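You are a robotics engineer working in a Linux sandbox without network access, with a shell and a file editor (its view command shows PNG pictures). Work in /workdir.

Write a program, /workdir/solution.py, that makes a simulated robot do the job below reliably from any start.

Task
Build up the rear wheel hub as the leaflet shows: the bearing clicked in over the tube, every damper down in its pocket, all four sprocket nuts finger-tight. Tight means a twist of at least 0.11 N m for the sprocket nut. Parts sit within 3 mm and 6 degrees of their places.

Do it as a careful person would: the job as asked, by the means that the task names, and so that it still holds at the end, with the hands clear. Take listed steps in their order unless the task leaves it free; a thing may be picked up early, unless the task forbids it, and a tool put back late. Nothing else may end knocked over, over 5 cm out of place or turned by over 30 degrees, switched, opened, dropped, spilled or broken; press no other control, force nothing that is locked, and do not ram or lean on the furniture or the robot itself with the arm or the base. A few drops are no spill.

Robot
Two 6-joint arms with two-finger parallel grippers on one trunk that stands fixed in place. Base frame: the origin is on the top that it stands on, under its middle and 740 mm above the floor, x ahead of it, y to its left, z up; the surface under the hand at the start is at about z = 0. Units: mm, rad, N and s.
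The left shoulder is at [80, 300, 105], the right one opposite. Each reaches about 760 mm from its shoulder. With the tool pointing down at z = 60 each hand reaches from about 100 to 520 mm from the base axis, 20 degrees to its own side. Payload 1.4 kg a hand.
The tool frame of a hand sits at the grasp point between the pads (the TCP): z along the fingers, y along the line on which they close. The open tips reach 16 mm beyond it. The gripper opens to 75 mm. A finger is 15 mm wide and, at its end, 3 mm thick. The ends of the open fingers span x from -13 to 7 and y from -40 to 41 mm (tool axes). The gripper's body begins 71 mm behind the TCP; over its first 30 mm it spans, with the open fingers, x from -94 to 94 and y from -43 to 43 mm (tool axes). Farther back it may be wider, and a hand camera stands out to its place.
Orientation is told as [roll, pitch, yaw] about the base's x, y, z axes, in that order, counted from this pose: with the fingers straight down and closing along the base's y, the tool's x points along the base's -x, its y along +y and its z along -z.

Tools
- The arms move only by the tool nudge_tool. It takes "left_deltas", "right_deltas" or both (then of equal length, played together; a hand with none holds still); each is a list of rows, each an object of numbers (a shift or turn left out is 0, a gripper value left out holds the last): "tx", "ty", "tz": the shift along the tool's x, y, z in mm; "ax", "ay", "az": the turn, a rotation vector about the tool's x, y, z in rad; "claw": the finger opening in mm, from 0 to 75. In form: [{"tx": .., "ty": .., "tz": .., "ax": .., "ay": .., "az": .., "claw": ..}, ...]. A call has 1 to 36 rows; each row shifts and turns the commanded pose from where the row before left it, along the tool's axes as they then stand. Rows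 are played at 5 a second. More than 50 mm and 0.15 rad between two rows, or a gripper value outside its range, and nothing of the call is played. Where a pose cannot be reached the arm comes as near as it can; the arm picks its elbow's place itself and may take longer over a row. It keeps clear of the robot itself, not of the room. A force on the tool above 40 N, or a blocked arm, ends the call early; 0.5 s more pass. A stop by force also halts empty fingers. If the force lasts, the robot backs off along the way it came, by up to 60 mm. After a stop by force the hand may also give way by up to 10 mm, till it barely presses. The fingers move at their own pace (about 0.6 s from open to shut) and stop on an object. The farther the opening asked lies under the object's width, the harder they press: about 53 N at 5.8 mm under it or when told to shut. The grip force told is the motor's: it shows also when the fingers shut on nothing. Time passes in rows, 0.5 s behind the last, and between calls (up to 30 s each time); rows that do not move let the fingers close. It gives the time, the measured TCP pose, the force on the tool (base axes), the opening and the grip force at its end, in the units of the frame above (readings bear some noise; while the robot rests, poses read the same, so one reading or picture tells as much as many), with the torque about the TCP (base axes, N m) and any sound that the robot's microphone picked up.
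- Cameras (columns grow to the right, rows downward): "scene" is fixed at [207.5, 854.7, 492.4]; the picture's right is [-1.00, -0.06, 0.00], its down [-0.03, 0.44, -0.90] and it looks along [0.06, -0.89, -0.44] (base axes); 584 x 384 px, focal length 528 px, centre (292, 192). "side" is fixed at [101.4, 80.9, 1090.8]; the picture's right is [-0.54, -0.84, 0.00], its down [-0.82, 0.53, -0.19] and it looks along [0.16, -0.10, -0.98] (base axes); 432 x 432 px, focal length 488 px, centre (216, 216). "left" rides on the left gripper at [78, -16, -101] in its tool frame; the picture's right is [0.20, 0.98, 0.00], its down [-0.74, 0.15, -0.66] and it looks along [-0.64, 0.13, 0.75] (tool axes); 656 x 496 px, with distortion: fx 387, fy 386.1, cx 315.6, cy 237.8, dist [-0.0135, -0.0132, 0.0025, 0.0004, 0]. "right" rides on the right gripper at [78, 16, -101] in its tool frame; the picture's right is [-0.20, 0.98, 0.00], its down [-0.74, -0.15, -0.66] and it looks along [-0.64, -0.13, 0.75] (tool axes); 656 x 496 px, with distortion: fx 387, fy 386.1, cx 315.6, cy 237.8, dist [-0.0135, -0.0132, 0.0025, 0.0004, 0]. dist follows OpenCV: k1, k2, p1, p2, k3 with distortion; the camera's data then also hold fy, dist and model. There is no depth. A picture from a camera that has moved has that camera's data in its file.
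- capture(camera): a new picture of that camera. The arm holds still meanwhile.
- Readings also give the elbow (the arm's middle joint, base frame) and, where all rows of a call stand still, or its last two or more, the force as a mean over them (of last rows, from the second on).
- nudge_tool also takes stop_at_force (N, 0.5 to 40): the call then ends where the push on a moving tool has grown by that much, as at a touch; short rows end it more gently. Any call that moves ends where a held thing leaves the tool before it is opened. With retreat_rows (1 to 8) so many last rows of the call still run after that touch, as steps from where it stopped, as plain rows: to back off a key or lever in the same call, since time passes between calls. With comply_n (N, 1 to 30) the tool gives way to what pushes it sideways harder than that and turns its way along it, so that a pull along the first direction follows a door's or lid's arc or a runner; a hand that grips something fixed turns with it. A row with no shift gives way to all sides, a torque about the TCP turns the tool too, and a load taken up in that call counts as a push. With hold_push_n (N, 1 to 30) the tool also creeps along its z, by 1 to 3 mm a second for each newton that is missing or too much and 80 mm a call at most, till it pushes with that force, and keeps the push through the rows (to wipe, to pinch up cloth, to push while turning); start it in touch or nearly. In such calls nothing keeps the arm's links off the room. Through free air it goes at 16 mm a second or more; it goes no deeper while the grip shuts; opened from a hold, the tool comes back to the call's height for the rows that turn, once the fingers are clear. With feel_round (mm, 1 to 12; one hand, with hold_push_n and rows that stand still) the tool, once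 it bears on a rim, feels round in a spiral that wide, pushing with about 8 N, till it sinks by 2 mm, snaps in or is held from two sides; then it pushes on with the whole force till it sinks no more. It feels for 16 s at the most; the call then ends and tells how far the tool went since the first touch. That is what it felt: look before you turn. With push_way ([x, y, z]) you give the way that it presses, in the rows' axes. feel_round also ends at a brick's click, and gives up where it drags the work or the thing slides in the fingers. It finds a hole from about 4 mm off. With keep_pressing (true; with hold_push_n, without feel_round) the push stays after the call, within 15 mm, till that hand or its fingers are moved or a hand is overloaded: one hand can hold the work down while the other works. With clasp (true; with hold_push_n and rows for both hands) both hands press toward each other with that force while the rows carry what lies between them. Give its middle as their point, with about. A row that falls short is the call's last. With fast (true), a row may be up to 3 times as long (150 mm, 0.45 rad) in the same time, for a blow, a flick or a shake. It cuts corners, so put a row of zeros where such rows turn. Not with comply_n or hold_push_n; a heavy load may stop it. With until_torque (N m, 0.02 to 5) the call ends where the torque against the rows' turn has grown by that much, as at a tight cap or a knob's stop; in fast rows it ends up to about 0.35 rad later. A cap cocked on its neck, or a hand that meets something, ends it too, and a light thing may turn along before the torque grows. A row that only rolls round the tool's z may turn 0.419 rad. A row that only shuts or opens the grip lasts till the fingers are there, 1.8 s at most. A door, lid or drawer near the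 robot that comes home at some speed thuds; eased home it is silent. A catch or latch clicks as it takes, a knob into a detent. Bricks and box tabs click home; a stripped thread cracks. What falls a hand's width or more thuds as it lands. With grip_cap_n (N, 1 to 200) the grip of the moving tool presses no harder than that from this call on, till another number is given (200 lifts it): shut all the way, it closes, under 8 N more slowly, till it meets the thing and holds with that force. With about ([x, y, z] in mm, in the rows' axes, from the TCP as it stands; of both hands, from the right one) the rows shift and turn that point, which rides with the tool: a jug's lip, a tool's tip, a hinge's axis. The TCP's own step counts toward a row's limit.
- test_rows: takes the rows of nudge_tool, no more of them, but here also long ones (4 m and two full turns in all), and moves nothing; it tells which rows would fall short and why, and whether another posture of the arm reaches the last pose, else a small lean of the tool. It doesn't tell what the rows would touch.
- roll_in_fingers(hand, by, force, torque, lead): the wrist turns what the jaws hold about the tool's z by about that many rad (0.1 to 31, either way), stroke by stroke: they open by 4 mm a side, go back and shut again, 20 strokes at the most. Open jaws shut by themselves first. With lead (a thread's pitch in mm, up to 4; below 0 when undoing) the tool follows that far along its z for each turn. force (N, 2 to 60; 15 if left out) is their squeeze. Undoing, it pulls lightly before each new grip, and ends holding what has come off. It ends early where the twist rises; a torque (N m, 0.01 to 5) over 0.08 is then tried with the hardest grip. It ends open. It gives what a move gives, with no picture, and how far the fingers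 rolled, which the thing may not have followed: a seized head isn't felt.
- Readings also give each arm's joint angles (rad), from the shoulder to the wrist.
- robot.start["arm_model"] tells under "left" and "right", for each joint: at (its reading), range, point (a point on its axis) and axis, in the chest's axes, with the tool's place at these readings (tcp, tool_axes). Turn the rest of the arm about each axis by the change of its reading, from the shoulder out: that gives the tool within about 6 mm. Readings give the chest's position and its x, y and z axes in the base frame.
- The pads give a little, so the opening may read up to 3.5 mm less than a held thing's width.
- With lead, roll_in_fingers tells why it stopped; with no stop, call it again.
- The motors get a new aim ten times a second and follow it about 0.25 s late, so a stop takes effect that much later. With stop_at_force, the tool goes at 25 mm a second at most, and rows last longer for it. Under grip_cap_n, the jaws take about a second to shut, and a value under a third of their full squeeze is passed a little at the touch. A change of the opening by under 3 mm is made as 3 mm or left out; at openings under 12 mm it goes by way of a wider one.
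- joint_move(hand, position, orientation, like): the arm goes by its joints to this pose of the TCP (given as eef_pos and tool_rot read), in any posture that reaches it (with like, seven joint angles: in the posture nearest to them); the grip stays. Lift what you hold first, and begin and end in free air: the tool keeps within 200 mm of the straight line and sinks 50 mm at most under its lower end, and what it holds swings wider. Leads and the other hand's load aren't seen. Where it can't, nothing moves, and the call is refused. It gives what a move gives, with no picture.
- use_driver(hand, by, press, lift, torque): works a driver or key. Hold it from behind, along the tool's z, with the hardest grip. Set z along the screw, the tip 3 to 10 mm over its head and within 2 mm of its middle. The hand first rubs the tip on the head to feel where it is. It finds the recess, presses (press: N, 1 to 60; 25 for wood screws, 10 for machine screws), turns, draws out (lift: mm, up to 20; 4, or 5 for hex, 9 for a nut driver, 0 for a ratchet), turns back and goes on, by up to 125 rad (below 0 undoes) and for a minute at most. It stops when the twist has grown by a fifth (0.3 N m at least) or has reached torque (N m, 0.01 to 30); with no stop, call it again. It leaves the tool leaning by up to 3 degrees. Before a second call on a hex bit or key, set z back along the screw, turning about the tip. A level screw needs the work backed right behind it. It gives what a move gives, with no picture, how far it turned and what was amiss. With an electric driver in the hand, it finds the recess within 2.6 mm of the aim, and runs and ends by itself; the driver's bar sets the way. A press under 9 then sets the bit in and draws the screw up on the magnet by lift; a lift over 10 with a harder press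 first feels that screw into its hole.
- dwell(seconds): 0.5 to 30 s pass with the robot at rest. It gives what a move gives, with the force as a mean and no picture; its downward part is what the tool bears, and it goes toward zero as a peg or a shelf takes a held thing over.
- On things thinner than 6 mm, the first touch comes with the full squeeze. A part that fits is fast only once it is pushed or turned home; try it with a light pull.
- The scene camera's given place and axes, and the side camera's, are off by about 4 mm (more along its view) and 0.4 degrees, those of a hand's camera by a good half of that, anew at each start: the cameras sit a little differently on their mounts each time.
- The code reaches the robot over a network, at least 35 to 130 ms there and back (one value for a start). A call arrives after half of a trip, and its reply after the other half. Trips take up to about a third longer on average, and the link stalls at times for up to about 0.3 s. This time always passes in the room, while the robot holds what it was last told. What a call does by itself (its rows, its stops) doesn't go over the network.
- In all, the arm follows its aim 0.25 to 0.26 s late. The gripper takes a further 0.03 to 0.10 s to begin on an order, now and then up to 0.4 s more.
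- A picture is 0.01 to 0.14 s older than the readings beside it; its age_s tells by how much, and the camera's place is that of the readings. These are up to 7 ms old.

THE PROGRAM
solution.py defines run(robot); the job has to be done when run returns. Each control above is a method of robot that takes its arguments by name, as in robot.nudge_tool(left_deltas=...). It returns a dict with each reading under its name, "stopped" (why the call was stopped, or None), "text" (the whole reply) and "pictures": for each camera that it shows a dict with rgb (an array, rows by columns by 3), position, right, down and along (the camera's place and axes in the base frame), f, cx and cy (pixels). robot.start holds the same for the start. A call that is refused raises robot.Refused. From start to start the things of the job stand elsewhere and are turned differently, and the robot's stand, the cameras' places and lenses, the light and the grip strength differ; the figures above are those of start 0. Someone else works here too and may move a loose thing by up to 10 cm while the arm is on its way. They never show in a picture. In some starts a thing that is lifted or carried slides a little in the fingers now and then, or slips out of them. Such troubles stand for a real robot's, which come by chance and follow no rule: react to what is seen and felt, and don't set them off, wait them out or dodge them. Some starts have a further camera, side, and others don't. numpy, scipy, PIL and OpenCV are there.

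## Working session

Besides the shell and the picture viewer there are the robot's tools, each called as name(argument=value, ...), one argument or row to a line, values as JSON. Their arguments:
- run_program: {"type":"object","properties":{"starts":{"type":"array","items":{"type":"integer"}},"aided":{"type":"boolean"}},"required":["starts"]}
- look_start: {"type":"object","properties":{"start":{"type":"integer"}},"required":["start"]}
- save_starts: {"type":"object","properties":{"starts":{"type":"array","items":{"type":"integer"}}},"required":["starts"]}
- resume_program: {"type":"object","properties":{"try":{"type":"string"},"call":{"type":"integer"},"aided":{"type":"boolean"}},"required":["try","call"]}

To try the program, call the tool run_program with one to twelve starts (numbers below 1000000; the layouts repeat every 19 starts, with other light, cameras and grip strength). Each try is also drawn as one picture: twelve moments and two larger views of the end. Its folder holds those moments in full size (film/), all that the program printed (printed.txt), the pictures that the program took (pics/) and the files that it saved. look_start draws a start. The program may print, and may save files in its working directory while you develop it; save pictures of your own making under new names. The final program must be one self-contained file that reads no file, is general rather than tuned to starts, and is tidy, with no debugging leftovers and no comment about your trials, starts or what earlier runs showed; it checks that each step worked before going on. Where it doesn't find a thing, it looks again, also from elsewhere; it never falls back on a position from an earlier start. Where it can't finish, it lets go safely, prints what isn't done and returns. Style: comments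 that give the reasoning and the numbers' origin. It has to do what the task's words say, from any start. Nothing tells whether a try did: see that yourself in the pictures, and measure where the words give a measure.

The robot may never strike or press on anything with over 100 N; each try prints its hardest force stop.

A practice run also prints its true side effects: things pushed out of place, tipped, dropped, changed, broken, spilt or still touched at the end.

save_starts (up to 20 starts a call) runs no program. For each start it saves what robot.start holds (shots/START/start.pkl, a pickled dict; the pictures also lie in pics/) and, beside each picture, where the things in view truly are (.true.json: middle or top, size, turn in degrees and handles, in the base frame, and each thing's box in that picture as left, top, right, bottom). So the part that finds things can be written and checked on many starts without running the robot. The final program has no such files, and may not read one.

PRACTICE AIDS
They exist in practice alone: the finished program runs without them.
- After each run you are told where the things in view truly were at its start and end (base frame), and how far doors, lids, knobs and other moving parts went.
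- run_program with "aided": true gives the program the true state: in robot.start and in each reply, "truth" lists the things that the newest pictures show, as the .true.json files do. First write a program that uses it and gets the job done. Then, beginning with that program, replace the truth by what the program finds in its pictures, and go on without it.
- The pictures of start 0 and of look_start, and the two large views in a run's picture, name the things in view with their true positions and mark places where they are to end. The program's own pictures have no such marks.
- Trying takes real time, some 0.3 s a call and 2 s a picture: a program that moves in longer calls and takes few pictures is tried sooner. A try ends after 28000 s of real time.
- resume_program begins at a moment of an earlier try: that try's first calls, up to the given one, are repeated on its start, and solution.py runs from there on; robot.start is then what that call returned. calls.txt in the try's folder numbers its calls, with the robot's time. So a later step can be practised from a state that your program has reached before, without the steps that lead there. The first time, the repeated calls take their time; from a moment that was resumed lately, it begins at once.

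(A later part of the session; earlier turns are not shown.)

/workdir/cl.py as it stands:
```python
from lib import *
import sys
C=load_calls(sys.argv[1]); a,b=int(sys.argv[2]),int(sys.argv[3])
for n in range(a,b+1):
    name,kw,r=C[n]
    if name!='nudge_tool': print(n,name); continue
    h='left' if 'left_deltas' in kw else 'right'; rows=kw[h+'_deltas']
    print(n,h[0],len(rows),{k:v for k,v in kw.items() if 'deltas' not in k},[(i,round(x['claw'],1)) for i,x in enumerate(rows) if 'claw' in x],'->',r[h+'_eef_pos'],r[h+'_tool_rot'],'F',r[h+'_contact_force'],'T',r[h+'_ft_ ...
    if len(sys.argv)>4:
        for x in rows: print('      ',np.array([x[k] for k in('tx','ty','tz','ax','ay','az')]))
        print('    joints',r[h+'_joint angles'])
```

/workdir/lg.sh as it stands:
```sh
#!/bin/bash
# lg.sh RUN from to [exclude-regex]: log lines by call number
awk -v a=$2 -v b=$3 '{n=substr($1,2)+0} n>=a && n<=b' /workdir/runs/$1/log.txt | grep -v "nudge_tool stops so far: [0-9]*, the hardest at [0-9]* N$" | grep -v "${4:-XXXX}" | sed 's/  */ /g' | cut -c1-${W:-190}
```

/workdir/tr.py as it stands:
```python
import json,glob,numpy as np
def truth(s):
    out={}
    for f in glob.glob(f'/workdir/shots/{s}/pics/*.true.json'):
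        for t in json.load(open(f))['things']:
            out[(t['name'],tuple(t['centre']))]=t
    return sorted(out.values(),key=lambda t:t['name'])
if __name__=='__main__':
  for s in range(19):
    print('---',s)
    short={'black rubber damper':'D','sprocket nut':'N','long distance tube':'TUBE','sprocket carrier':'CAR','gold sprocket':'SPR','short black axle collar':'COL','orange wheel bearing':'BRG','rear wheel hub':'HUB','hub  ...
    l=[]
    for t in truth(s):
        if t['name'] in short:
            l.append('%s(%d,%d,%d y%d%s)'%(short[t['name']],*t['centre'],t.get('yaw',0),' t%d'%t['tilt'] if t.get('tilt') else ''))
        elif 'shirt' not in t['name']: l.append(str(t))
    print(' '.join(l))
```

```bash
cd /workdir && W=220 ./lg.sh 038_start86 470 600 "at \[\|base " | head -120
```

```text
[473 1609s] PLAN nut [150. 60. 9.] 89 right lean 42 cost 7.65 False [250. -60. 18.]
[479 1631s] see nut (68, 0.79, True, array([ 0.04, -0.36, -1.73, -1.13, 3.69, -0.64]), 'z', 7.860610180745532)
[485 1640s] took nut 15.5 [ 1.5 -0.22 0.2 1.42 6.41 1.41]
[487 1644s] held nut 0.64 58 0.7 [ 0.12 -2.39 1.07 2.93 -0.27 0.1 ] 15.5
[487 1645s] onward False inf [250. 0. 18.] 0
[493 1665s] PLAN nut [250. 0. 18.] 0 left lean 0 cost 2.47 True [-32. -32. 48.]
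[498 1676s] see nut (64, 0.72, True, array([-0.31, 0.16, 3.25, -2.34, 2.19, 0.13]), 'z', 12.133534158136936)
[501 1683s] took nut 13.9 [-0.05 -0.14 -0.21 -0.24 -0.07 0.23]
[503 1688s] held nut 0.68 45 0.66 [ 0.21 -0.01 0.99 -0.37 0.21 -0.11] 13.9
[503 1688s] onward True 1.5 [-32. -32. 48.] 0
[506 1696s] held nut 0.56 60 0.75 [ 0.2 0.92 0.22 -0.01 0.14 0.01] 13.9
[508 1699s] held nut 0.65 56 0.73 [-0.04 1.04 0.24 0.19 -0.01 0.02] 13.9
[508 1699s] trim [ 1.25 -0.08 -1.55]
[510 1706s] held nut 0.69 71 0.82 [ 0.15 1.19 0.02 0.04 -0. -0.01] 13.9
[510 1706s] stands [-1.26 -0.31 -0.62 0.26 1.31 -6.64] lag 1.96 [1.1, -0.7, 11.8]
[512 1722s] turned [ 0.62 0.17 -6.31] lag 3.86
[514 1729s] pulled [ 0.51 0.2 -6.05] lag -3.85
[517 1734s] nut depth 5.25 guess 6.68 0.68 0.75 20.8 0.0
[519 1748s] stroke 114 132 True 13.9 0.07
[520 1750s] nut depth 6.62 guess 6.1 0.68 0.73 13.9 0.07
[522 1766s] stroke 246 0 True 13.9 0.0
[523 1767s] nut depth 7.65 guess 7.48 0.71 0.74 13.9 0.0
[525 1785s] stroke 246 0 True 13.9 0.03
[526 1786s] nut depth 8.34 guess 8.51 0.76 0.71 13.9 0.03
[528 1809s] stroke 246 0 True 13.6 0.08
[529 1811s] nut depth 9.17 guess 9.19 0.72 0.77 13.6 0.08
[531 1832s] stroke 246 0 True 12.4 0.05
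[532 1834s] nut depth 10.02 guess 10.02 0.72 0.76 12.4 0.05
[534 1858s] stroke 246 0 True 12.4 0.02
[535 1859s] nut depth 10.95 guess 10.88 0.71 0.78 12.4 0.02
[537 1887s] stroke 246 0 True 12.4 -0.01
[538 1889s] nut depth 11.73 guess 11.81 0.74 0.78 12.4 -0.01
[541 1967s] stroke 246 0 False 15.2 0.07
[542 1969s] nut depth 12.33 guess 12.58 0.81 0.79 15.2 0.07
[544 2017s] > nudge_tool stopped in row 17 (left hand): the torque grew by the amount asked; the commanded pose is now the measured one
[547 2025s] tighten 0.17 free 0.02 along 1.03 12.1
[549 2031s] tighten 0.25 free 0.02 along 1.32 12.1
[550 2033s] nut depth 12.6 guess 11.2 0.76 0.78 12.1 0.25
[553 2038s] checkpoint left2
[553 2040s] TROUBLE the nut can't be reached as it seems to lie
[559 2057s] seek ['nut'] right [ 282. -260. 253.] [('nut', array([ 200., -215., 8.]), 99)]
[559 2060s] PLAN nut [ 200. -215. 8.] 99 right lean -72 cost 14.46 False [250. 0. 21.]
[562 2070s] see nut (64, 0.85, True, array([-0.72, 1.91, 2.94, 0.2 , 1.01, -0.67]), 'z', 8.41225950576983)
[562 2070s] TROUBLE the nut lies otherwise than it seemed
[563 2074s] PLAN nut [ 200. -215. 8.] 97 right lean -72 cost 14.19 False [250. 0. 21.]
[566 2079s] see nut (60, 0.81, True, array([-0.51, 0.3 , 0.95, 0.57, -0.52, 0.41]), 'z', 8.825800586055786)
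[566 2079s] TROUBLE the nut lies otherwise than it seemed
[567 2085s] PLAN nut [ 201. -215. 8.] 97 right lean -78 cost 16.47 False [150. 60. 10.]
[570 2092s] see nut (59, 0.77, True, array([-0.31, 0.02, 0.81, -0.47, 0.49, 0.29]), 'z', 9.112212767593043)
[572 2094s] > nudge_tool right hand out of reach, approached as far as the arm can: row 2 (row 2: the arm would meet the robot's body; short by 4.0 mm and 0.0 rad)
[572 2094s] TROUBLE the right hand can't get there
[573 2099s] PLAN nut [ 200. -215. 8.] 97 left lean 78 cost 17.39 False [250. 0. 22.]
[579 2118s] other (40, 0.63) (41, 0.64, 100)
[579 2118s] see nut (40, 0.63, True, array([-0.11, -0.12, 1.75, 2.75, 1.81, -1.08]), 'z', 8.029873063300624)
[579 2118s] TROUBLE the nut lies otherwise than it seemed
[580 2124s] PLAN nut [ 203. -213. 7.] 97 right lean 84 cost 19.02 False [250. 0. 22.]
[585 2136s] see nut (62, 0.77, True, array([ 2.27, -1.07, -0.56, 3.23, 1.11, 0.41]), 'z', 8.43896668484803)
[585 2136s] TROUBLE the nut lies otherwise than it seemed
[586 2140s] TROUBLE the nut can't be reached as it seems to lie
[590 2148s] seek ['nut'] right [ 77. -151. 228.] [('nut', array([ 204., -214., 8.]), 100)]
[590 2151s] PLAN nut [ 204. -214. 8.] 100 right lean 90 cost 30.53 False [150. 0. 9.]
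[593 2158s] see nut (65, 0.81, True, array([-2.09, 0.95, 7.52, 1.93, 1.99, -0.12]), 'z', 9.391715711593001)
[593 2158s] TROUBLE the nut lies otherwise than it seemed
[593 2158s] Traceback (most recent call last):
[593 2158s] end
```

```bash
cd /workdir && cat src/20_vision.py
```

```text
# ---------------------------------------------------------------- solids and edges

class Solid:
    """A convex solid, held as the planes of its corners' hull."""

    def __init__(self, corners):
        self.corners = np.asarray(corners, float)
        planes = np.unique(ConvexHull(self.corners).equations.round(4), axis=0)
        self.normals, self.offsets = planes[:, :3], planes[:, 3]
        self.middle = (self.corners.min(0) + self.corners.max(0)) / 2
        self.radius = np.linalg.norm(self.corners - self.middle, axis=1).max()

    def distance(self, points):
        """Signed, and too small rather than too large near the solid's edges."""
        return (points @ self.normals.T + self.offsets).max(-1)

    def crossed(self, eye, points, grown=0.0, beyond=False):
        """Whether the sight line to each point (or on beyond it) passes through the solid."""
        start = self.normals @ eye + self.offsets - grown
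        rate = (points - eye) @ self.normals.T
        along = -start / np.where(np.abs(rate) < 1e-9, 1e-9, rate)
        enters = np.where(rate < 0, along, 0).max(-1)
        leaves = np.where(rate >= 0, along, np.inf).min(-1)
        return enters < (leaves if beyond else np.minimum(leaves, 1))


class Slab(Solid):
    """The board, which hides what lies on the table close behind it, but nothing that stands on it."""

    def crossed(self, eye, points, grown=0.0, beyond=False):
        return super().crossed(eye, points) & (points[..., 2] < BOARD_TOP - 2.5) & (not beyond)


class Ring:
    """A round wall about the z axis. It serves as a Solid does, for eyes that look down on it."""

    def __init__(self, inner, outer, bottom, top):
        self.inner, self.outer, self.bottom, self.top = inner, outer, bottom, top
        self.corners = np.vstack([ring_points(outer, z, 24) for z in (bottom, top)])
        self.middle, self.radius = np.array([0, 0, (bottom + top) / 2]), np.hypot(outer, (top - bottom) / 2)

    def distance(self, points):
        radius, z = np.linalg.norm(points[..., :2], axis=-1), points[..., 2]
        return np.maximum(np.maximum(self.inner - radius, radius - self.outer), np.maximum(self.bottom - z, z - self.top))

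    def crossed(self, eye, points, grown=0.0, beyond=False):
        flat, down = (points - eye)[..., :2], np.minimum(points[..., 2] - eye[2], -1e-6)
        first, last = np.maximum((self.top + grown - eye[2]) / down, 0), (self.bottom - eye[2]) / down
        last = last if beyond else np.minimum(last, 1)
        nearest = np.clip(-(flat @ eye[:2]) / ((flat ** 2).sum(-1) + 1e-9), first, last)
        radii = np.linalg.norm(eye[:2] + np.stack([first, last, nearest])[..., None] * flat, axis=-1)
        return (first < last) & (radii.max(0) > self.inner - grown) & (radii.min(0) < self.outer + grown)


class Plate:
    """A round plate with round holes (x, y, radius), for telling what it hides."""

    def __init__(self, radius, thickness, holes):
        self.radius, self.thickness, self.holes = radius, thickness, np.array(holes)
        self.middle = np.array([0, 0, thickness / 2])

    def crossed(self, eye, points, grown=0.0, beyond=False):
        rays = points - eye
        along = np.stack([(z - eye[2]) / np.minimum(rays[..., 2], -1e-6) for z in (0, self.thickness)])
        at = eye[:2] + along[..., None] * rays[..., :2]
        through = (np.linalg.norm(at[..., None, :] - self.holes[:, :2], axis=-1) < self.holes[:, 2] - grown).all(0).any(-1)
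        return (np.linalg.norm(at, axis=-1) < self.radius + grown).any(0) & ~through & (beyond | (along[0] < 1.01))


def covers(solids, eye, points, grown=0.0, beyond=False):
    hit = np.zeros(points.shape[:-1], bool)
    for solid in solids:
        hit |= solid.crossed(eye, points, grown, beyond)
    return hit


def ring_points(radius, z, count, phase=0.0):
    angles = phase + np.arange(count) * 2 * np.pi / count
    return np.stack([radius * np.cos(angles), radius * np.sin(angles), np.full(count, float(z))], 1)


def drum(radius, bottom, top, sides=20, centre=(0, 0)):
    return Solid(np.vstack([ring_points(radius, bottom, sides), ring_points(radius, top, sides)]) + [*centre[:2], 0])


def block(low, high):
    return Solid([[x, y, z] for x in (low[0], high[0]) for y in (low[1], high[1]) for z in (low[2], high[2])])


# An edge is an array of samples: point (3), tangent (3), the way to its brighter side (3, or zeros), and the
# contrast from which on it speaks for the thing. Bare ground gives about 0.2, a clear edge 0.8.

PLAIN, DIM = 0.4, 0.27


def circle(radius, z, count, brighter=0, centre=(0, 0)):
    """brighter: +1 if the outside is brighter, -1 if the inside is."""
    out = ring_points(1.0, 0, count, np.pi / count)
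    return np.hstack([radius * out + [*centre[:2], z], np.cross(Z, out), brighter * out, np.full((count, 1), PLAIN)])


def line(start, end, count, brighter=(0, 0, 0)):
    start, end = np.asarray(start, float), np.asarray(end, float)
    points = start + (end - start) * ((np.arange(count) + 0.5) / count)[:, None]
    return np.hstack([points, np.tile([*unit(end - start), *brighter, PLAIN], (count, 1))])


def outline(corners, spacing, closed=True):
    ends = list(corners[1:]) + ([corners[0]] if closed else [])
    return np.vstack([line(a, b, max(1, round(np.linalg.norm(np.subtract(b, a)) / spacing)))
                      for a, b in zip(corners, ends)])


def dim(edges):
    """Edges that show in some lights only, so that their lack tells little."""
    return np.c_[edges[:, :9], np.full(len(edges), DIM)]


def carried(pose, edges):
    return np.hstack([apply(pose, edges[:, :3]), edges[:, 3:6] @ pose[:3, :3].T, edges[:, 6:9] @ pose[:3, :3].T, edges[:, 9:]])


def fourfold(edges, phase=0.0):
    return np.vstack([carried(turn(Z, phase + k * np.pi / 2), edges) for k in range(4)])


class Shape:
    """What a thing looks like, in its own frame: its edges, and the solids that hide some of them.

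    flank: radius, bottom and top of a round side, whose outline depends on the eye.
    dark:  the thing is black, so that only its outline shows, and that as a step up in brightness.
    inner: edges of a dark thing that show none the less.
    """

    def __init__(self, edges, solids=(), flank=None, dark=False, inner=()):
        self.edges, self.solids, self.flank, self.dark = np.vstack(edges), list(solids), flank, dark
        self.inner = np.vstack(inner) if len(inner) else np.zeros((0, 10))
        self.round = np.abs((self.edges[:, :2] * self.edges[:, 3:5]).sum(1)).max() < 1e-6

    def seen_from(self, eye):
        edges = self.edges
        if self.flank and np.hypot(*eye[:2]) > 1.5 * self.flank[0]:
            radius, bottom, top = self.flank
            bearing, half = np.arctan2(eye[1], eye[0]), np.arccos(radius / np.hypot(*eye[:2]))
            feet = [radius * np.array([np.cos(a), np.sin(a)]) for a in (bearing - half, bearing + half)]
            count = int((top - bottom) / 2 * np.hypot(*eye[:2]) / np.linalg.norm(eye)) + 1
            edges = np.vstack([edges] + [line([*foot, bottom], [*foot, top], count) for foot in feet])
        if self.dark:
            across = unit(np.cross(edges[:, 3:6], edges[:, :3] - eye))
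            left, right = (covers(self.solids, eye, edges[:, :3] + way * across, beyond=True) for way in (0.35, -0.35))
            edges = np.hstack([edges[:, :6], across * np.where(left, -1, 1)[:, None], edges[:, 9:]])[left != right]
            return np.vstack([edges, self.inner[~covers(self.solids, eye, self.inner[:, :3], -0.15)]])
        return edges[~covers(self.solids, eye, edges[:, :3], -0.15)]


# ---------------------------------------------------------------- pictures

def camera_pose(picture):
    pose = shift(*picture["position"])
    pose[:3, :3] = Rotation.from_matrix(np.array([picture[k] for k in ("right", "down", "along")]).T).as_matrix()
    return pose


class View:
    """A picture, the pose of its camera, and what is known to stand in the way."""

    def __init__(self, picture, pose):
        self.rgb, self.pose = picture["rgb"], pose
        self.screens, self.balls, self.seams = [], np.zeros((0, 4)), np.zeros((0, 2, 3))
        self.focal = np.array([picture["f"], picture.get("fy", picture["f"])])
        self.centre = np.array([picture["cx"], picture["cy"]])
        self.distortion = np.array(picture.get("dist", np.zeros(5)), float)
        # The square root evens out the contrast of edges in light and in shade.
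        self.develop(np.sqrt(self.rgb.astype(np.float32) / 255 + 0.01))

    def develop(self, tone):
        self.tone, self.maps = cv2.GaussianBlur(tone, (0, 0), 0.8), None
        self.slopes = [cv2.Sobel(self.tone, -1, *order) / 8 for order in ((1, 0), (0, 1))]
        self.faint = max(0.006, 2.5 * float(np.median(np.linalg.norm(self.slopes[0][::4, ::4], axis=2))))

    def scale(self, point):
        """Pixels per mm."""
        return self.focal[0] / np.linalg.norm(point - place(self.pose))

    def coarse(self, thing):
        """The view at half its size if a thing looks large in it, so that a rough guess finds its edges."""
        if self.scale(thing.middle) * thing.kind.radius < 55:
            return self
        half = copy.copy(self)
        half.focal, half.centre = self.focal / 2, (self.centre - 0.5) / 2
        half.develop(cv2.resize(self.tone, None, fx=0.5, fy=0.5, interpolation=cv2.INTER_AREA))
        return half

    def pixels(self, points):
        local = apply(inverse(self.pose), points)
        x, y = np.moveaxis(np.clip(local[..., :2] / np.maximum(local[..., 2:], 1), -1.6, 1.6), -1, 0)
        k1, k2, p1, p2, k3 = self.distortion
        r2 = x * x + y * y
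        radial = 1 + r2 * (k1 + r2 * (k2 + r2 * k3))
        bent = [x * radial + 2 * p1 * x * y + p2 * (r2 + 2 * x * x), y * radial + p1 * (r2 + 2 * y * y) + 2 * p2 * x * y]
        return np.stack(bent, -1) * self.focal + self.centre

    def rays(self, pixels):
        matrix = np.array([[self.focal[0], 0, self.centre[0]], [0, self.focal[1], self.centre[1]], [0, 0, 1]])
        flat = cv2.undistortPoints(np.asarray(pixels, float).reshape(-1, 1, 2), matrix, self.distortion)[:, 0]
        return np.c_[flat, np.ones(len(flat))] @ self.pose[:3, :3].T

    def on_level(self, pixels, z):
        rays = self.rays(pixels)
        return place(self.pose) + rays * ((z - self.pose[2, 3]) / np.minimum(rays[:, 2], -1e-3))[:, None]

    def framed(self, pixels):
        # The gripper's body fills the picture's lowest fifth.
        height, width = self.tone.shape[:2]
        return (pixels > 3).all(-1) & (pixels[..., 0] < width - 4) & (pixels[..., 1] < 0.77 * height)

    def hide_behind(self, screens):
        """screens: what stands in the way, as (solids, pose) pairs."""
        eye = place(self.pose)
        self.screens = [(solid, inverse(pose)) for solids, pose in screens for solid in solids]
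        self.balls = np.reshape([[*apply(pose, solid.middle) - eye, solid.radius] for solids, pose in screens for solid in solids], (-1, 4))

    def shows(self, points, grown=0.8):
        eye = place(self.pose)
        clear = self.framed(self.pixels(points)) & ((points - eye) @ self.pose[:3, 2] > 30)
        if clear.any():
            # Only a solid whose ball reaches into the cone of these sight lines can hide any.
            rays, distances = unit(points[clear] - eye), np.linalg.norm(self.balls[:, :3], axis=1)
            axis, sizes = unit(rays.mean(0)), (self.balls[:, 3] + 2 * grown + 1) / distances
            aside = np.arccos(np.clip(self.balls[:, :3] @ axis / distances, -1, 1)) - np.arccos(min((rays @ axis).min(), 1))
            for k in np.flatnonzero((sizes > 1) | (aside < np.arcsin(np.minimum(sizes, 1)))):
                solid, back = self.screens[k]
                clear[clear] = ~solid.crossed(apply(back, eye), apply(back, points[clear]), grown)
        return clear

    def on_seams(self, edges):
        """Which edge samples run along a known straight edge in the picture, within 2.5 mm and 12 degrees."""
        rays, (starts, ends) = edges[:, :3] - place(self.pose), np.moveaxis(self.seams - place(self.pose), 1, 0)
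        planes = unit(np.cross(starts, ends))
        between = (rays @ np.cross(planes, starts).T > 0) & (rays @ np.cross(ends, planes).T > 0)
        along = np.abs(unit(np.cross(rays, edges[:, 3:6])) @ planes.T) > np.cos(12 * DEG)
        return (between & along & (np.abs(rays @ planes.T) < 2.5)).any(1)

    def sample(self, image, pixels):
        rows = pixels.reshape(-1, pixels.shape[-2], 2).astype(np.float32)
        return cv2.remap(image, rows, None, cv2.INTER_LINEAR).reshape(*pixels.shape[:-1], -1)

    def edges_of(self, shape, pose):
        """The shape's edge samples that this view should show, in the shape's frame."""
        edges = shape.seen_from(apply(inverse(pose), place(self.pose)))
        if not shape.dark and abs(pose[2, 2]) < 0.5:
            edges[:, 6:9] = 0  # a shiny bore is dark only while it stands upright
        return edges[self.shows(apply(pose, edges[:, :3]))]

    def trace(self, edges):
        """Pixels, normals and polarity (1: brighter along the normal, 0: not known) of edge samples."""
        pixels = self.pixels(edges[:, :3])
        normals = unit(self.pixels(edges[:, :3] + 0.1 * edges[:, 3:6]) - pixels)[:, ::-1] * [-1, 1]
        side = ((self.pixels(edges[:, :3] + 0.1 * edges[:, 6:9]) - pixels) * normals).sum(1)
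        return pixels, normals * np.where(side < 0, -1, 1)[:, None], np.abs(side) > 1e-6

    def contrast(self, pixels, normals, polar):
        """The slope of the picture across each edge sample at several pixels: (samples, pixels)."""
        slope = sum(self.sample(self.slopes[k], pixels) * normals[:, None, k:k + 1] for k in (0, 1))
        return np.linalg.norm(slope, axis=2) * (~polar[:, None] | (slope.sum(2) > 0))

    def match(self, edges, reach):
        """Seeks each sample's edge along its normal: (found pixels, normals, whether found)."""
        pixels, normals, polar = self.trace(edges)
        steps = np.arange(-reach - 1, reach + 1.01, 0.5)
        slope = self.contrast(pixels[:, None] + normals[:, None] * steps[:, None], normals, polar)
        peaks = (slope[:, 1:-1] >= slope[:, :-2]) & (slope[:, 1:-1] > slope[:, 2:])
        merit = np.sqrt(slope[:, 1:-1]) * peaks * np.exp(-(steps[1:-1] / reach) ** 2)
        best, rows = merit.argmax(1) + 1, np.arange(len(edges))
        before, top, after = (slope[rows, best + k] for k in (-1, 0, 1))
        offset = steps[best] + 0.25 * (before - after) / np.minimum(before - 2 * top + after, -1e-9)
        return pixels + normals * offset[:, None], normals, (merit.max(1) > 0) & (top > self.faint)

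    def edge_maps(self):
        """The contrast at each pixel, from 0 to 255: for 16 ways to the brighter side, then for 8 with either side brighter."""
        if self.maps is None:
            self.maps = np.zeros((24,) + self.tone.shape[:2], np.uint8)
            for k, (x, y, _) in enumerate(ring_points(1, 0, 16)[:8]):
                slope = cv2.addWeighted(self.slopes[0], x, self.slopes[1], y, 0)
                size, rising = np.sqrt(cv2.transform(slope * slope, np.ones((1, 3)))), cv2.transform(slope, np.ones((1, 3))) > 0
                self.maps[16 + k] = 255 * size / (size + 3 * self.faint)
                self.maps[k], self.maps[8 + k] = self.maps[16 + k] * rising, self.maps[16 + k] * ~rising
        return self.maps

    def slide(self, edges, reach, stride=1.0):
        """Slides the edges' picture over the view: (best mean contrast from 0 to 1, its shift in pixels)."""
        pixels, normals, polar = self.trace(edges)
        ways = np.rint(np.arctan2(normals[:, 1], normals[:, 0]) * 8 / np.pi).astype(int)
        steps, (height, width) = np.arange(-reach, reach + 0.01, stride), self.tone.shape[:2]
        columns, rows = (np.clip(np.rint(pixels[:, k, None] + steps), 0, end - 1).astype(np.int32) for k, end in enumerate((width, height)))
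        rows += np.where(polar, ways % 16, 16 + ways % 8)[:, None].astype(np.int32) * height
        merit = self.edge_maps().take(rows[:, :, None] * width + columns[:, None]).mean(0) / 255
        row, column = np.unravel_index(merit.argmax(), merit.shape)
        return merit.max(), steps[[column, row]]


class Fit:
    """A shape's pose refined until its edges lie on those of one or more views.

    spread: how far the pose may lie from expected, as a 6 x 6 covariance or as six deviations
    (turns about, then shifts along the world's axes). reaches: the search width of each round, in pixels.
    ties: gives further misfits of a pose, each in its own deviations.
    Afterwards share is the part of the expected edge samples that were found within a pixel.
    """

    def __init__(self, shape, pose, views, spread, reaches=(5, 3, 2, 2), expected=None, ties=None):
        spread = np.asarray(spread, float)
        prior = np.linalg.inv(spread) if spread.ndim == 2 else np.diag(spread ** -2.0)
        expected = pose if expected is None else expected
        self.shape, self.pose, self.share, self.count, self.information = shape, pose, 0.0, 0, np.zeros((6, 6))
        for reach in reaches:
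            matches, wanted = [], 0
            for view in views:
                edges = view.edges_of(shape, self.pose)
                wanted += len(edges)
                if len(edges):
                    pixels, normals, found = view.match(carried(self.pose, edges), reach)
                    matches.append((view, edges[found, :3], pixels[found], normals[found]))
            if sum(len(match[1]) for match in matches) < 6:
                self.share, self.count = 0.0, 0
                return
            for _ in range(3):
                errors, rates = map(np.concatenate, zip(*(self.linearised(*match) for match in matches)))
                # Cauchy weights. Neighbouring samples err alike, so each counts as good to 1 px only.
                weights = 1 / (1 + (errors / max(0.5, reach / 4)) ** 2)
                self.information = rates.T @ (rates * weights[:, None])
                pull = rates.T @ (weights * errors) + prior @ difference(self.pose, expected)
                stiffness = self.information + prior
                if ties:
                    misfits = ties(self.pose)
                    rates = np.array([ties(moved(self.pose, step)) - misfits for step in 1e-3 * np.eye(6)]) / 1e-3
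                    pull, stiffness = pull + rates @ misfits, stiffness + rates @ rates.T
                self.pose = moved(self.pose, -np.linalg.solve(stiffness, pull))
            if shape.round:
                self.pose = self.pose @ turn(Z, -yaw_of(inverse(expected) @ self.pose))
            self.count = float(np.exp(-errors ** 2).sum())
            self.share = self.count / wanted

    def linearised(self, view, points, pixels, normals):
        points = apply(self.pose, points)
        local = apply(inverse(view.pose), points)
        gain = normals * view.focal / local[:, 2:]
        rate = np.c_[gain, -(gain * local[:, :2]).sum(1) / local[:, 2]] @ view.pose[:3, :3].T
        return ((view.pixels(points) - pixels) * normals).sum(1), np.c_[np.cross(points - place(self.pose), rate), rate]


def slid(shape, pose, view, reach, stride=1.0, level=True):
    """The pose shifted to where the shape's edges suit the view best: (merit, pose).

    It is shifted along its own level, or else square to the line of sight.
    """
    edges = carried(pose, view.edges_of(shape, pose))
    if len(edges) < 8:
        return 0.0, pose
    merit, by = view.slide(edges, reach, stride)
    middle, eye = edges[:, :3].mean(0), place(view.pose)
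    pixel = view.pixels(middle) + by
    there = view.on_level(pixel, middle[2])[0] if level else eye + unit(view.rays(pixel)[0]) * np.linalg.norm(middle - eye)
    return merit, shift(*(there - middle)) @ pose
```

```bash
cd /workdir && ls runs/038_start86 | tail -30 | tr '\n' ' '; python3 - <<'E'
import cv2
a=cv2.imread('/workdir/runs/038_start86/o0562.jpg'); b=cv2.imread('/workdir/runs/038_start86/o0593.jpg')
import numpy as np
cv2.imwrite('/workdir/v/a.png',cv2.resize(np.vstack([a,b]),None,fx=.7,fy=.7,interpolation=cv2.INTER_AREA))
E
python3 tr.py | grep -A16 "^10 \|start 10\b" | head -30
```

```text
o0506.jpg o0508.jpg o0510.jpg o0512.jpg o0514.jpg o0517.jpg o0520.jpg o0523.jpg o0526.jpg o0529.jpg o0532.jpg o0535.jpg o0538.jpg o0542.jpg o0545.jpg o0547.jpg o0549.jpg o0550.jpg o0559.jpg o0562.jpg o0566.jpg o0570.jpg o0579.jpg o0585.jpg o0590.jpg o0593.jpg pics printed.txt solution.py survey.ck 
```

View /workdir/v/a.png

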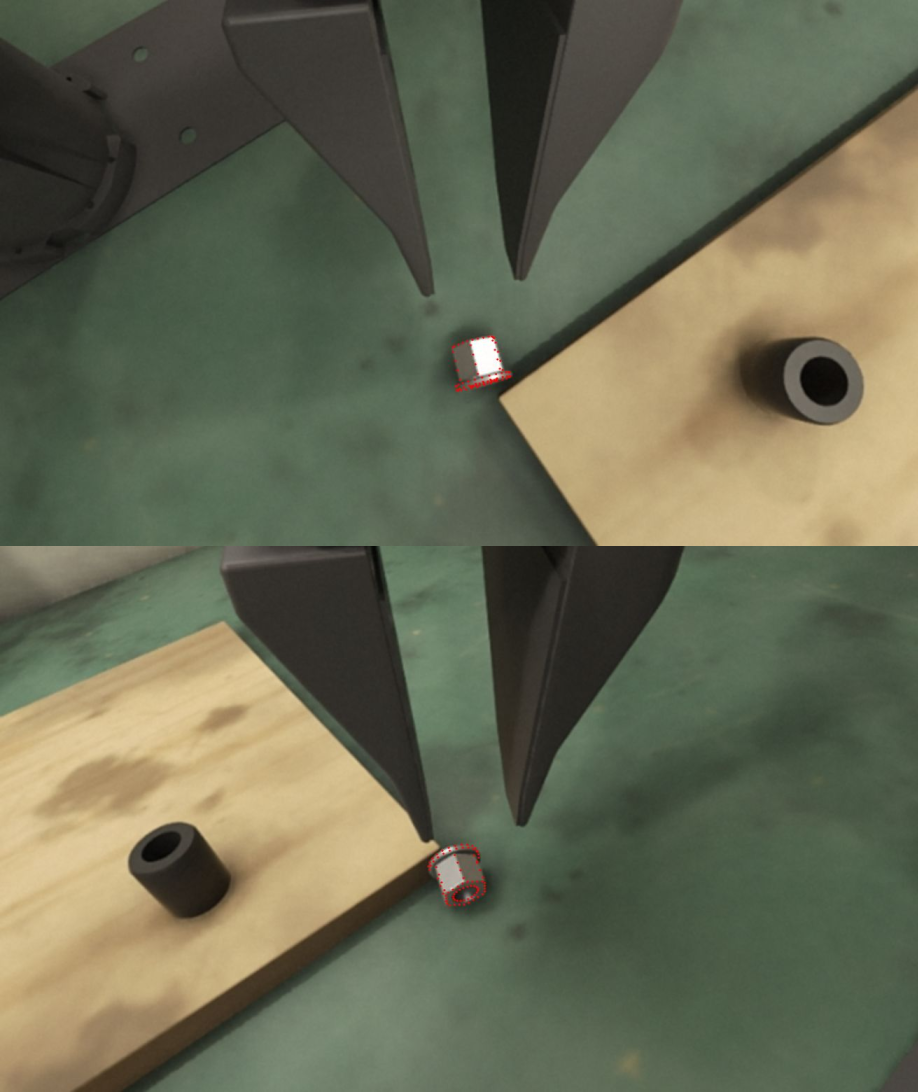

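```bash
cd /workdir && for r in 038_start80 038_start83 038_start77 038_start86 038_start94; do echo == $r; awk '/PLAN nut/{p=1} /PLAN collar/{p=0} p' runs/$r/log.txt | grep "PLAN nut\|took nut\|by ray\|stands\|turned\|pulled\|nut depth" | awk '/nut depth/{if(d)next; d=1} /PLAN/{d=0} {print}' | sed 's/  */ /g; s/\[[0-9]* [0-9]*s\]//' | cut -c1-110 | head -52; done | cut -c1-100 | head -190
```

```text
== 038_start80
 PLAN nut [ 296. -383. 18.] 0 right lean 0 cost 2.73 True [-32. -32. 48.]
 took nut 13.8 [-0.27 -0.03 0.15 -0.72 -0.89 0.51]
 stands [ 0.02 0.28 0.12 -0.46 0.22 -5.02] lag 3.06 [1.6, 1.8, 10.4]
 turned [ 0.98 0.36 -6.11] lag 3.44
 pulled [ 0.79 0.41 -5.69] lag -2.26
 nut depth 5.22 guess 4.92 0.71 0.74 20.7 0.03
 PLAN nut [420. 21. 19.] 0 left lean -16 cost 6.73 True [-32. 32. 48.]
 PLAN nut [419. 20. 18.] 0 left lean -12 cost 7.09 True [-32. 32. 48.]
 took nut 13.9 [-0.05 0.06 0.07 -0.01 0.31 0.61]
 stands [-0.11 -0.46 -0.45 0.23 0.32 -4.84] lag 3.09 [3.7, -4.4, 9.5]
 turned [-0.01 -0.21 -5.56] lag 4.22
 pulled [-0.07 0.01 -5.39] lag -3.19
 nut depth 5.18 guess 4.85 0.8 0.83 20.9 0.0
 PLAN nut [ 204. -203. 7.] 0 right lean -6 cost 5.68 False [150. 0. 6.]
 took nut 12.0 [ 0.04 0.1 -0.03 -0.1 0.12 -0.54]
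 PLAN nut [150. 0. 6.] 0 right lean -4 cost 3.74 True [ 32. -32. 48.]
 took nut 15.3 [ 0.03 -0.17 0.16 0.13 1.11 -1.06]
 stands [ 0.48 0.18 1.46 -1.24 0.5 -6. ] lag 2.47 [3.0, 2.1, 7.5]
 turned [ 0.91 -0.04 -7.03] lag 3.83
 pulled [ 0.76 -0.16 -6.27] lag -2.51
 nut depth 5.96 guess 5.68 0.66 0.73 21.3 -0.01
 PLAN nut [509. 40. 6.] 179 left lean 138 cost 40.54 False [270. 60. 20.]
 took nut 15.3 [ 0.05 0.18 -0.11 -0.42 -0.24 0.05]
 PLAN nut [270. 60. 20.] 99 left lean -66 cost 15.56 False [150. -60. 9.]
 took nut 12.0 [ 2.36 0.78 0.26 -1.86 4.78 -0.83]
 PLAN nut [270. 60. 18.] 0 right lean -12 cost 6.24 True [32. 32. 48.]
 PLAN nut [268. 65. 18.] 0 right lean -8 cost 6.88 True [32. 32. 48.]
 took nut 15.3 [ 0.16 -0.18 0.06 0.26 0.12 -0.5 ]
 stands [ 0.44 0.23 -0.08 0.18 -0.26 -2.82] lag 5.17 [2.1, 1.8, 13.2]
 turned [ 1.17 1.83 -2.73] lag 4.53
 pulled [-1.16 1.87 0.98] lag -1.06
 stands [ 0.35 -0.25 -0.53 1.47 -0.27 -2.77] lag 5.16 [1.3, 1.1, 14.8]
 turned [-0.37 2.39 -2.57] lag 5.07
 pulled [-2.31 1.34 1.24] lag -1.08
 stands [-0.01 -0.11 -1. -0.51 -0.1 -2.86] lag 5.59 [2.1, 2.4, 12.3]
 turned [ 2.37 -0.55 -7.27] lag 1.08
 pulled [ 2.3 -0.44 -6.87] lag -1.98
 nut depth 4.96 guess 6.49 0.7 0.72 21.3 0.04
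== 038_start83
 PLAN nut [ 297. -139. 18.] 0 right lean 0 cost 2.45 True [ 32. -32. 48.]
 took nut 15.3 [ 0.04 -0.07 0.16 0.51 0.28 -0.15]
 stands [-0.22 0.2 -0.52 -0.58 0.17 -5.47] lag 2.59 [-0.7, 0.2, 9.0]
 turned [ 0.5 0.05 -5.9 ] lag 3.24
 pulled [ 0.38 0.08 -5.75] lag -3.63
 nut depth 5.79 guess 6.43 0.64 0.74 20.9 0.0
 PLAN nut [ 341. -259. 18.] 0 right lean -4 cost 3.3 True [32. 32. 48.]
 took nut 13.9 [-0.46 0.22 0.05 0.3 -0.75 0.1 ]
 PLAN nut [150. 0. 6.] 0 left lean -4 cost 3.34 True [-32. -32. 48.]
 took nut 13.9 [ 0.15 0.04 -0.19 -0.55 0.2 -0.32]
 by ray [-0.55 -1.55 2.19]
 stands [-1.1 -0.15 -0.23 1.13 -1.59 0. ] lag 5.61 [2.3, -0.6, 13.4]
 stands [-1.69 0.87 0.46 -0.15 -0.78 -4.39] lag 4.19 [2.6, -2.5, 8.9]
 turned [-0.55 1.02 -4.17] lag 3.81
 pulled [-0.7 1.2 -3.71] lag -2.38
 nut depth 4.86 guess 4.4 0.68 0.73 20.9 0.01
 PLAN nut [415. -73. 18.] 0 right lean -4 cost 3.53 True [32. 32. 48.]
 took nut 13.9 [ 0.07 -0.01 0.1 0.08 -0.06 -0.39]
 stands [ 0.57 1.24 0.63 -0.44 0.5 -5.21] lag 3.06 [2.0, 2.8, 9.6]
 turned [ 0.93 0.75 -6.68] lag 3.26
 pulled [ 0.84 0.7 -6.53] lag -3.0
 nut depth 5.52 guess 5.35 0.66 0.74 20.9 0.03
 PLAN nut [ 96. -38. 6.] 0 left lean -20 cost 8.59 True [-32. 32. 48.]
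 took nut 15.1 [ 0.14 0. -0.09 -0.55 -0.75 0.18]
 by ray [-1.85 -1.63 1.86]
 stands [ 0.68 -0.84 -1.46 -1.02 -1.54 0. ] lag 5.23 [1.3, -1.9, 13.2]
 by ray [-0.25 -0.22 0.25]
 stands [-0.13 -0.32 -2.77 -0.55 -1.75 0. ] lag 6.59 [0.5, -2.1, 15.9]
 stands [ 0.65 0.67 -4.43 -0.26 -0.28 -4.62] lag 3.11 [1.2, -3.2, 9.4]
 turned [ 0.37 0.36 -5.21] lag 4.08
 pulled [ 0.29 0.73 -4.63] lag -2.5
 nut depth 5.17 guess 5.36 0.77 0.76 20.9 0.04
== 038_start77
 PLAN nut [373. -50. 18.] 0 left lean 0 cost 3.42 True [-32. -32. 48.]
 took nut 13.8 [-0.01 -0.02 0.12 0.14 0.38 -0.25]
 stands [ 0.08 -0.46 0.95 0.21 0.06 -4.52] lag 2.9 [2.2, -0.6, 10.8]
 turned [-0.27 0.06 -5.58] lag 3.36
 pulled [-0.4 0.25 -5.15] lag -2.8
 nut depth 5.61 guess 6.33 0.64 0.79 20.8 -0.02
 PLAN nut [ 316. -134. 19.] 0 right lean -4 cost 4.98 True [ 32. -32. 48.]
 took nut 13.8 [ 0. -0.05 -0.01 -0.18 -0.03 0.54]
 by ray [ 0.9 -1.36 2.15]
 stands [ 1.39 -0.22 -0.29 0.61 -1.41 0. ] lag 5.31 [1.0, 3.4, 13.5]
 by ray [ 0.13 -0.2 0.32]
 stands [ 1.03 -0.95 -0.51 1.02 -1.45 0. ] lag 7.09 [1.1, 2.5, 16.0]
 stands [ 0.52 -0.62 -0.2 0.22 -0.08 -4.28] lag 3.73 [1.1, 3.8, 11.2]
 turned [-1.27 0.33 -4.22] lag 4.23
 pulled [-1.57 0.08 -3.57] lag -2.45
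 nut depth 4.94 guess 4.71 0.66 0.82 20.8 -0.02
 PLAN nut [ 414. -329. 6.] 0 right lean -16 cost 7.61 True [32. 32. 48.]
 PLAN nut [198. 98. 6.] 0 left lean -20 cost 7.75 True [-32. 32. 48.]
 PLAN nut [ 416. -324. 7.] 0 right lean -20 cost 7.89 True [32. 32. 48.]
 took nut 13.9 [ 0.14 -0.07 0.05 -0.16 0.34 0.45]
 stands [ 0.3 -0.15 -0.56 -0.54 0.97 -5.14] lag 2.73 [-0.1, -1.0, 5.5]
 turned [ 1.4 0.16 -6.18] lag 5.02
 pulled [ 1.33 0.12 -6.02] lag -2.44
 nut depth 5.18 guess 4.18 0.74 0.81 20.8 0.02
 PLAN nut [201. 97. 7.] 0 right lean 6 cost 6.29 False [150. 0. 6.]
 took nut 12.0 [-0.31 0.28 0.15 0.56 0.1 0.32]
 PLAN nut [150. 0. 6.] 0 left lean 0 cost 2.58 True [-32. 32. 48.]
 took nut 13.8 [-0.01 -0.05 0.2 0.31 -0.33 0.68]
 stands [ 0.37 -0.32 -0.23 0.82 -0.56 -6.02] lag 1.92 [4.2, -4.4, 9.7]
 turned [-0.2 -0.31 -6.67] lag 4.28
 pulled [-0.17 -0.29 -6.38] lag -2.48
 nut depth 5.6 guess 5.9 0.75 0.82 20.8 0.0
== 038_start86
 PLAN nut [136. 72. 6.] 0 left lean 0 cost 2.38 True [-32. -32. 48.]
 took nut 13.9 [-0.3 0.01 -0.11 0.6 0.38 0.74]
 stands [-0.29 -0.32 -0.45 0.07 -0.43 -2.75] lag 4.95 [2.6, 0.8, 15.5]
 turned [-5.96 -0.51 -1.82] lag 4.63
 pulled [ 0.13 -2.09 1.49] lag -1.26
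 stands [-0.59 -0.43 -0.51 -0.6 1.32 -6.97] lag 1.3 [0.0, 1.0, 4.7]
 turned [ 1.38 0.2 -7.09] lag 2.73
 pulled [ 1.28 0.27 -6.92] lag -3.24
 nut depth 5.58 guess 7.87 0.68 0.77 20.8 -0.02
 PLAN nut [374. 24. 18.] 0 left lean 0 cost 2.69 True [-32. -32. 48.]
 took nut 13.9 [-0.08 0.03 -0.11 -0.21 -0.73 0.24]
 stands [-0.09 -0.46 0.17 0.12 0.01 -4.78] lag 2.81 [1.7, 1.4, 15.2]
 turned [-0.17 0.24 -5.31] lag 3.86
 pulled [-0.62 0.33 -4.58] lag -2.51
 nut depth 5.29 guess 5.84 0.67 0.73 20.8 -0.01
 PLAN nut [ 202. -213. 8.] 99 left lean 66 cost 14.05 False [250. 0. 21.]
 > test_rows left hand would fall short: row 13 (row 13: the arm would meet the other arm; short by 
 > test_rows left hand would fall short: row 15 (row 15: the arm would meet the other arm; short by 
 > test_rows left hand would fall short: row 16 (row 16: the arm would meet the other arm; short by 
 > test_rows left hand would fall short: row 19 (row 19: the arm would meet the other arm; short by 
 > test_rows left hand would fall short: row 31, 32, 33 (row 31: the arm would meet the other arm; s
 > test_rows left hand would fall short: row 31, 32, 33 (row 31: the arm would meet the other arm; s
 > test_rows left hand would fall short: row 21, 22 (row 21: the arm would meet the other arm; short
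 > test_rows left hand would fall short: row 20, 21 (row 20: the arm would meet the other arm; short
 PLAN nut [ 202. -213. 8.] 99 left lean 60 cost 14.79 False [250. 0. 21.]
 > test_rows left hand would fall short: row 15 (row 15: the arm would meet the other arm; short by 
 > test_rows left hand would fall short: row 16 (row 16: the arm would meet the other arm; short by 
 > test_rows left hand would fall short: row 19 (row 19: the arm would meet the other arm; short by 
 > test_rows left hand would fall short: row 13 (row 13: the arm would meet the other arm; short by 
 > test_rows left hand would fall short: row 20, 21 (row 20: the arm would meet the other arm; short
 > test_rows left hand would fall short: row 20, 21 (row 20: the arm would meet the other arm; short
 > test_rows left hand would fall short: row 24, 25 (row 24: the arm would meet the other arm; short
 > test_rows left hand would fall short: row 19, 20 (row 19: the arm would meet the other arm; short
 PLAN nut [ 202. -213. 8.] 99 right lean 78 cost 17.85 False [250. 0. 22.]
 PLAN nut [502. 207. 9.] 99 left lean -108 cost 29.91 False [150. 60. 8.]
 PLAN nut [499. 206. 8.] 99 left lean -108 cost 29.68 False [150. 60. 9.]
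 took nut 15.5 [ 0.27 -0.19 -0.26 -0.74 0.71 -1.31]
 PLAN nut [150. 60. 9.] 89 right lean 42 cost 7.65 False [250. -60. 18.]
 took nut 15.5 [ 1.5 -0.22 0.2 1.42 6.41 1.41]
 PLAN nut [250. 0. 18.] 0 left lean 0 cost 2.47 True [-32. -32. 48.]
 took nut 13.9 [-0.05 -0.14 -0.21 -0.24 -0.07 0.23]
 stands [-1.26 -0.31 -0.62 0.26 1.31 -6.64] lag 1.96 [1.1, -0.7, 11.8]
 turned [ 0.62 0.17 -6.31] lag 3.86
 pulled [ 0.51 0.2 -6.05] lag -3.85
 nut depth 5.25 guess 6.68 0.68 0.75 20.8 0.0
 PLAN nut [ 200. -215. 8.] 99 right lean -72 cost 14.46 False [250. 0. 21.]
 PLAN nut [ 200. -215. 8.] 97 right lean -72 cost 14.19 False [250. 0. 21.]
 PLAN nut [ 201. -215. 8.] 97 right lean -78 cost 16.47 False [150. 60. 10.]
 PLAN nut [ 200. -215. 8.] 97 left lean 78 cost 17.39 False [250. 0. 22.]
 PLAN nut [ 203. -213. 7.] 97 right lean 84 cost 19.02 False [250. 0. 22.]
 PLAN nut [ 204. -214. 8.] 100 right lean 90 cost 30.53 False [150. 0. 9.]
== 038_start94
 PLAN nut [ 240. -150. 19.] 0 left lean -12 cost 5.32 True [-32. -32. 48.]
 took nut 13.7 [ 0.15 0.04 -0.22 0.27 -0.1 0.68]
 stands [ 0.42 -0.44 -0.24 0.66 1.05 -5.74] lag 2.2 [0.6, -1.2, 9.9]
 turned [ 0.54 -1.16 -6.14] lag 4.31
 pulled [ 0.13 -0.62 -5.4 ] lag -1.68
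 nut depth 5.33 guess 5.22 0.73 0.77 20.7 -0.05
 PLAN nut [ 451. -338. 7.] 0 right lean -12 cost 6.36 True [ 32. -32. 48.]
 PLAN nut [ 382. -372. 6.] 0 right lean -16 cost 6.81 True [ 32. -32. 48.]
 took nut 13.8 [-0.1 -0.03 -0.28 0.16 0.47 -0.76]
 stands [ 0.45 -0.18 -0.21 0.11 -0.36 -4.36] lag 3.71 [3.3, 4.2, 12.0]
 turned [-0.29 0.04 -5.03] lag 4.47
 pulled [-0.5 -0.1 -4.83] lag -3.29
 nut depth 5.21 guess 4.16 0.73 0.74 20.7 0.01
 PLAN nut [391. -87. 18.] 0 right lean -20 cost 8.8 True [32. 32. 48.]
 took nut 13.8 [-0.18 -0.1 -0.01 0.46 -0.79 0.57]
 stands [-0.08 0.1 0.24 -0.22 0.05 -4.86] lag 2.77 [-5.3, -5.6, 0.4]
 turned [ 0.56 -0.2 -5.59] lag 4.43
 pulled [ 0.47 -0.3 -5.5 ] lag -3.21
 nut depth 5.31 guess 4.9 0.68 0.68 20.7 -0.03
 PLAN nut [470. -99. 18.] 0 right lean -12 cost 7.85 False [150. 0. 6.]
 took nut 12.2 [-0.19 0.21 0.32 -1.24 -0.08 0.15]
 PLAN nut [150. 0. 6.] 0 left lean -8 cost 5.72 True [-32. 32. 48.]
 took nut 15.1 [-0.06 0.02 -0.18 -0.63 0.34 -0.07]
 stands [-0.25 -0.41 -0.66 1.07 1.09 -4.52] lag 2.91 [2.9, -2.3, 13.6]
 turned [ 5.73 -0.2 -4.55] lag 4.62
 pulled [ 2.78 1.55 -0.98] lag -1.15
 stands [-0.88 0.23 -0.8 0.73 -0.22 -4.68] lag 2.72 [2.5, -1.8, 13.6]
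 turned [ 3.98 -0.55 -4.8 ] lag 4.92
 pulled [ 0.87 0.54 -0.78] lag -0.92
 stands [-0.72 0.29 -0.85 -1.38 -0.45 -4.6 ] lag 2.85 [3.6, -2.4, 12.0]
 turned [ 3.62 0.25 -4.71] lag 4.73
 pulled [ 0.91 1.15 -1.96] lag -1.72
```

```bash
cd /workdir && W=220 ./lg.sh 038_start77 362 392 "at \[" | head -50; python3 cl.py 038_start77 371 377 v | cut -c1-260 | head -90
```

```text
[362 1096s] base wheel 0.63 107 [-0.06 -0.08 -0.61 1.77 -2.29 2.17]
[362 1097s] nut depth 6.95 guess 5.76 0.62 0.83 12.7 0.0
[364 1118s] stroke 237 0 True 12.7 -0.03
[365 1119s] base wheel 0.65 110 [-0.1 -0.06 0.4 1.19 -1.44 2.11]
[365 1119s] nut depth 7.76 guess 7.78 0.63 0.79 12.7 -0.03
[367 1142s] stroke 237 0 True 12.7 0.0
[368 1144s] base wheel 0.65 111 [-0.09 -0.08 0.17 1.12 -0.24 1.96]
[368 1144s] nut depth 8.71 guess 8.59 0.67 0.8 12.7 0.0
[370 1164s] stroke 237 0 True 14.2 0.03
[371 1165s] base wheel 0.64 109 [-0.1 -0.06 -0.08 1.05 -0.27 2.13]
[371 1166s] nut depth 9.46 guess 9.54 0.66 0.76 14.2 0.03
[373 1189s] stroke 234 0 True 12.7 0.02
[374 1190s] base wheel 0.65 111 [-0.11 -0.05 0.03 0.13 -0.19 2.38]
[374 1190s] nut depth 10.09 guess 10.27 0.64 0.82 12.7 0.02
[375 1203s] TROUBLE the fingers have missed the nut
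[379 1209s] base wheel 0.72 134 [-0.11 -0.16 0.9 -5.57 1.26 1.63]
[379 1209s] nut depth 8.03 guess 10.09 0.72 0.81 25.4 0.01
[383 1214s] base wheel 0.68 120 [-0.1 -0.13 -0.05 -0.3 0.57 2.18]
[383 1214s] nut depth 8.42 guess 8.03 0.78 0.86 25.4 -0.01
[385 1235s] stroke 36 201 True 12.7 0.01
[386 1236s] base wheel 0.64 106 [-0.05 -0.05 -0.08 3.68 -0.41 2.23]
[386 1236s] nut depth 10.88 guess 9.24 0.75 0.87 12.7 0.01
[388 1266s] stroke 237 0 True 12.7 0.0
[389 1268s] base wheel 0.64 109 [-0.09 -0.06 -0.17 1.8 -1.68 2.04]
[389 1268s] nut depth 11.86 guess 11.71 0.74 0.85 12.7 0.0
[391 1338s] stroke 237 0 False 12.2 0.04
[392 1340s] base wheel 0.63 107 [-0.13 -0.06 0.04 0.64 0.24 2.11]
[392 1340s] nut depth 12.34 guess 12.68 0.78 0.88 12.2 0.04
371 capture
372 r 14 {'fast': True} [(0, 21.0), (13, 10.5)] -> [291.8, 26.4, 122.0] [-0.035, -0.094, 2.99] F [2.1, 2.5, 0.1] T [-0.05, 0.01, 0.01] w 12.8 12.6 
       [0. 0. 0. 0. 0. 0.]
       [-1.1  -0.08 -0.26 -0.03 -0.   -0.37]
       [-0.35 -0.94  0.01 -0.03 -0.   -0.37]
       [-0.29 -0.93  0.06 -0.03 -0.   -0.37]
       [-0.25 -0.89  0.11 -0.03 -0.   -0.37]
       [-0.24 -0.82  0.15 -0.03 -0.   -0.37]
       [-0.28 -0.76  0.18 -0.03 -0.   -0.37]
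       [-0.34 -0.75  0.19 -0.03 -0.   -0.37]
       [-0.39 -0.77  0.19 -0.03 -0.   -0.37]
       [-0.41 -0.82  0.16 -0.03 -0.   -0.37]
       [-0.39 -0.88  0.11 -0.03 -0.   -0.37]
       [-0.33 -0.91  0.03 -0.03 -0.   -0.37]
       [0. 0. 0. 0. 0. 0.]
       [0. 0. 0. 0. 0. 0.]
    joints [1.012, 0.44, 0.0, 1.286, 1.422, 1.47, -1.976]
373 r 12 {'fast': True, 'until_torque': 0.3} [] -> [282.2, 31.9, 122.8] [-0.019, -0.01, -1.086] F [1.5, 5.9, -0.3] T [0.12, 0.0, 0.02] w 12.7 11.9 
       [-0.01  0.97  0.07  0.03  0.    0.37]
       [ 0.05  0.96 -0.01  0.03  0.    0.37]
       [ 0.1   0.92 -0.06  0.03  0.    0.37]
       [ 0.1   0.87 -0.09  0.03  0.    0.37]
       [ 0.05  0.82 -0.1   0.03  0.    0.37]
       [-0.01  0.82 -0.08  0.03  0.    0.37]
       [-0.06  0.85 -0.05  0.03  0.    0.37]
       [-0.09  0.92 -0.01  0.03  0.    0.37]
       [-0.06  0.97  0.04  0.03  0.    0.37]
       [-0.01  1.    0.09  0.03  0.    0.37]
       [0.06 0.98 0.14 0.03 0.   0.37]
       [0. 0. 0. 0. 0. 0.]
    joints [0.88, 0.447, 0.0, 1.283, 1.433, 1.573, 1.965]
374 capture
375 r 14 {'fast': True} [(0, 21.0), (13, 10.5)] -> [277.5, 38.9, 122.2] [-0.089, -0.171, 3.01] F [-3.9, 7.2, 4.2] T [0.08, 0.06, -0.06] w 10.1 0.2 
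       [0. 0. 0. 0. 0. 0.]
       [-0.67 -0.85 -0.47 -0.03 -0.   -0.37]
       [-0.35 -0.94  0.01 -0.03 -0.   -0.37]
       [-0.29 -0.93  0.06 -0.03 -0.   -0.37]
       [-0.25 -0.89  0.11 -0.03 -0.   -0.37]
       [-0.24 -0.82  0.15 -0.03 -0.   -0.37]
       [-0.28 -0.76  0.18 -0.03 -0.   -0.37]
       [-0.34 -0.75  0.19 -0.03 -0.   -0.37]
       [-0.39 -0.77  0.19 -0.03 -0.   -0.37]
       [-0.41 -0.82  0.16 -0.03 -0.   -0.37]
       [-0.39 -0.88  0.11 -0.03 -0.   -0.37]
       [-0.33 -0.91  0.03 -0.03 -0.   -0.37]
       [0. 0. 0. 0. 0. 0.]
       [0. 0. 0. 0. 0. 0.]
    joints [1.019, 0.433, 0.0, 1.292, 1.407, 1.377, -1.983]
376 r 4 {} [] -> [291.5, 24.1, 146.4] [-0.045, -0.101, 2.995] F [1.5, 2.9, 1.1] T [0.05, 0.03, 0.06] w 10.4 0.0 
       [-0.08 -0.11 -6.25  0.    0.   -0.  ]
       [-0.09 -0.11 -6.25  0.    0.   -0.  ]
       [-0.09 -0.11 -6.25  0.    0.   -0.  ]
       [-0.9   0.47 -6.74  0.02  0.01 -0.  ]
    joints [1.005, 0.438, 0.0, 1.19, 1.513, 1.459, -1.988]
377 test_rows
```

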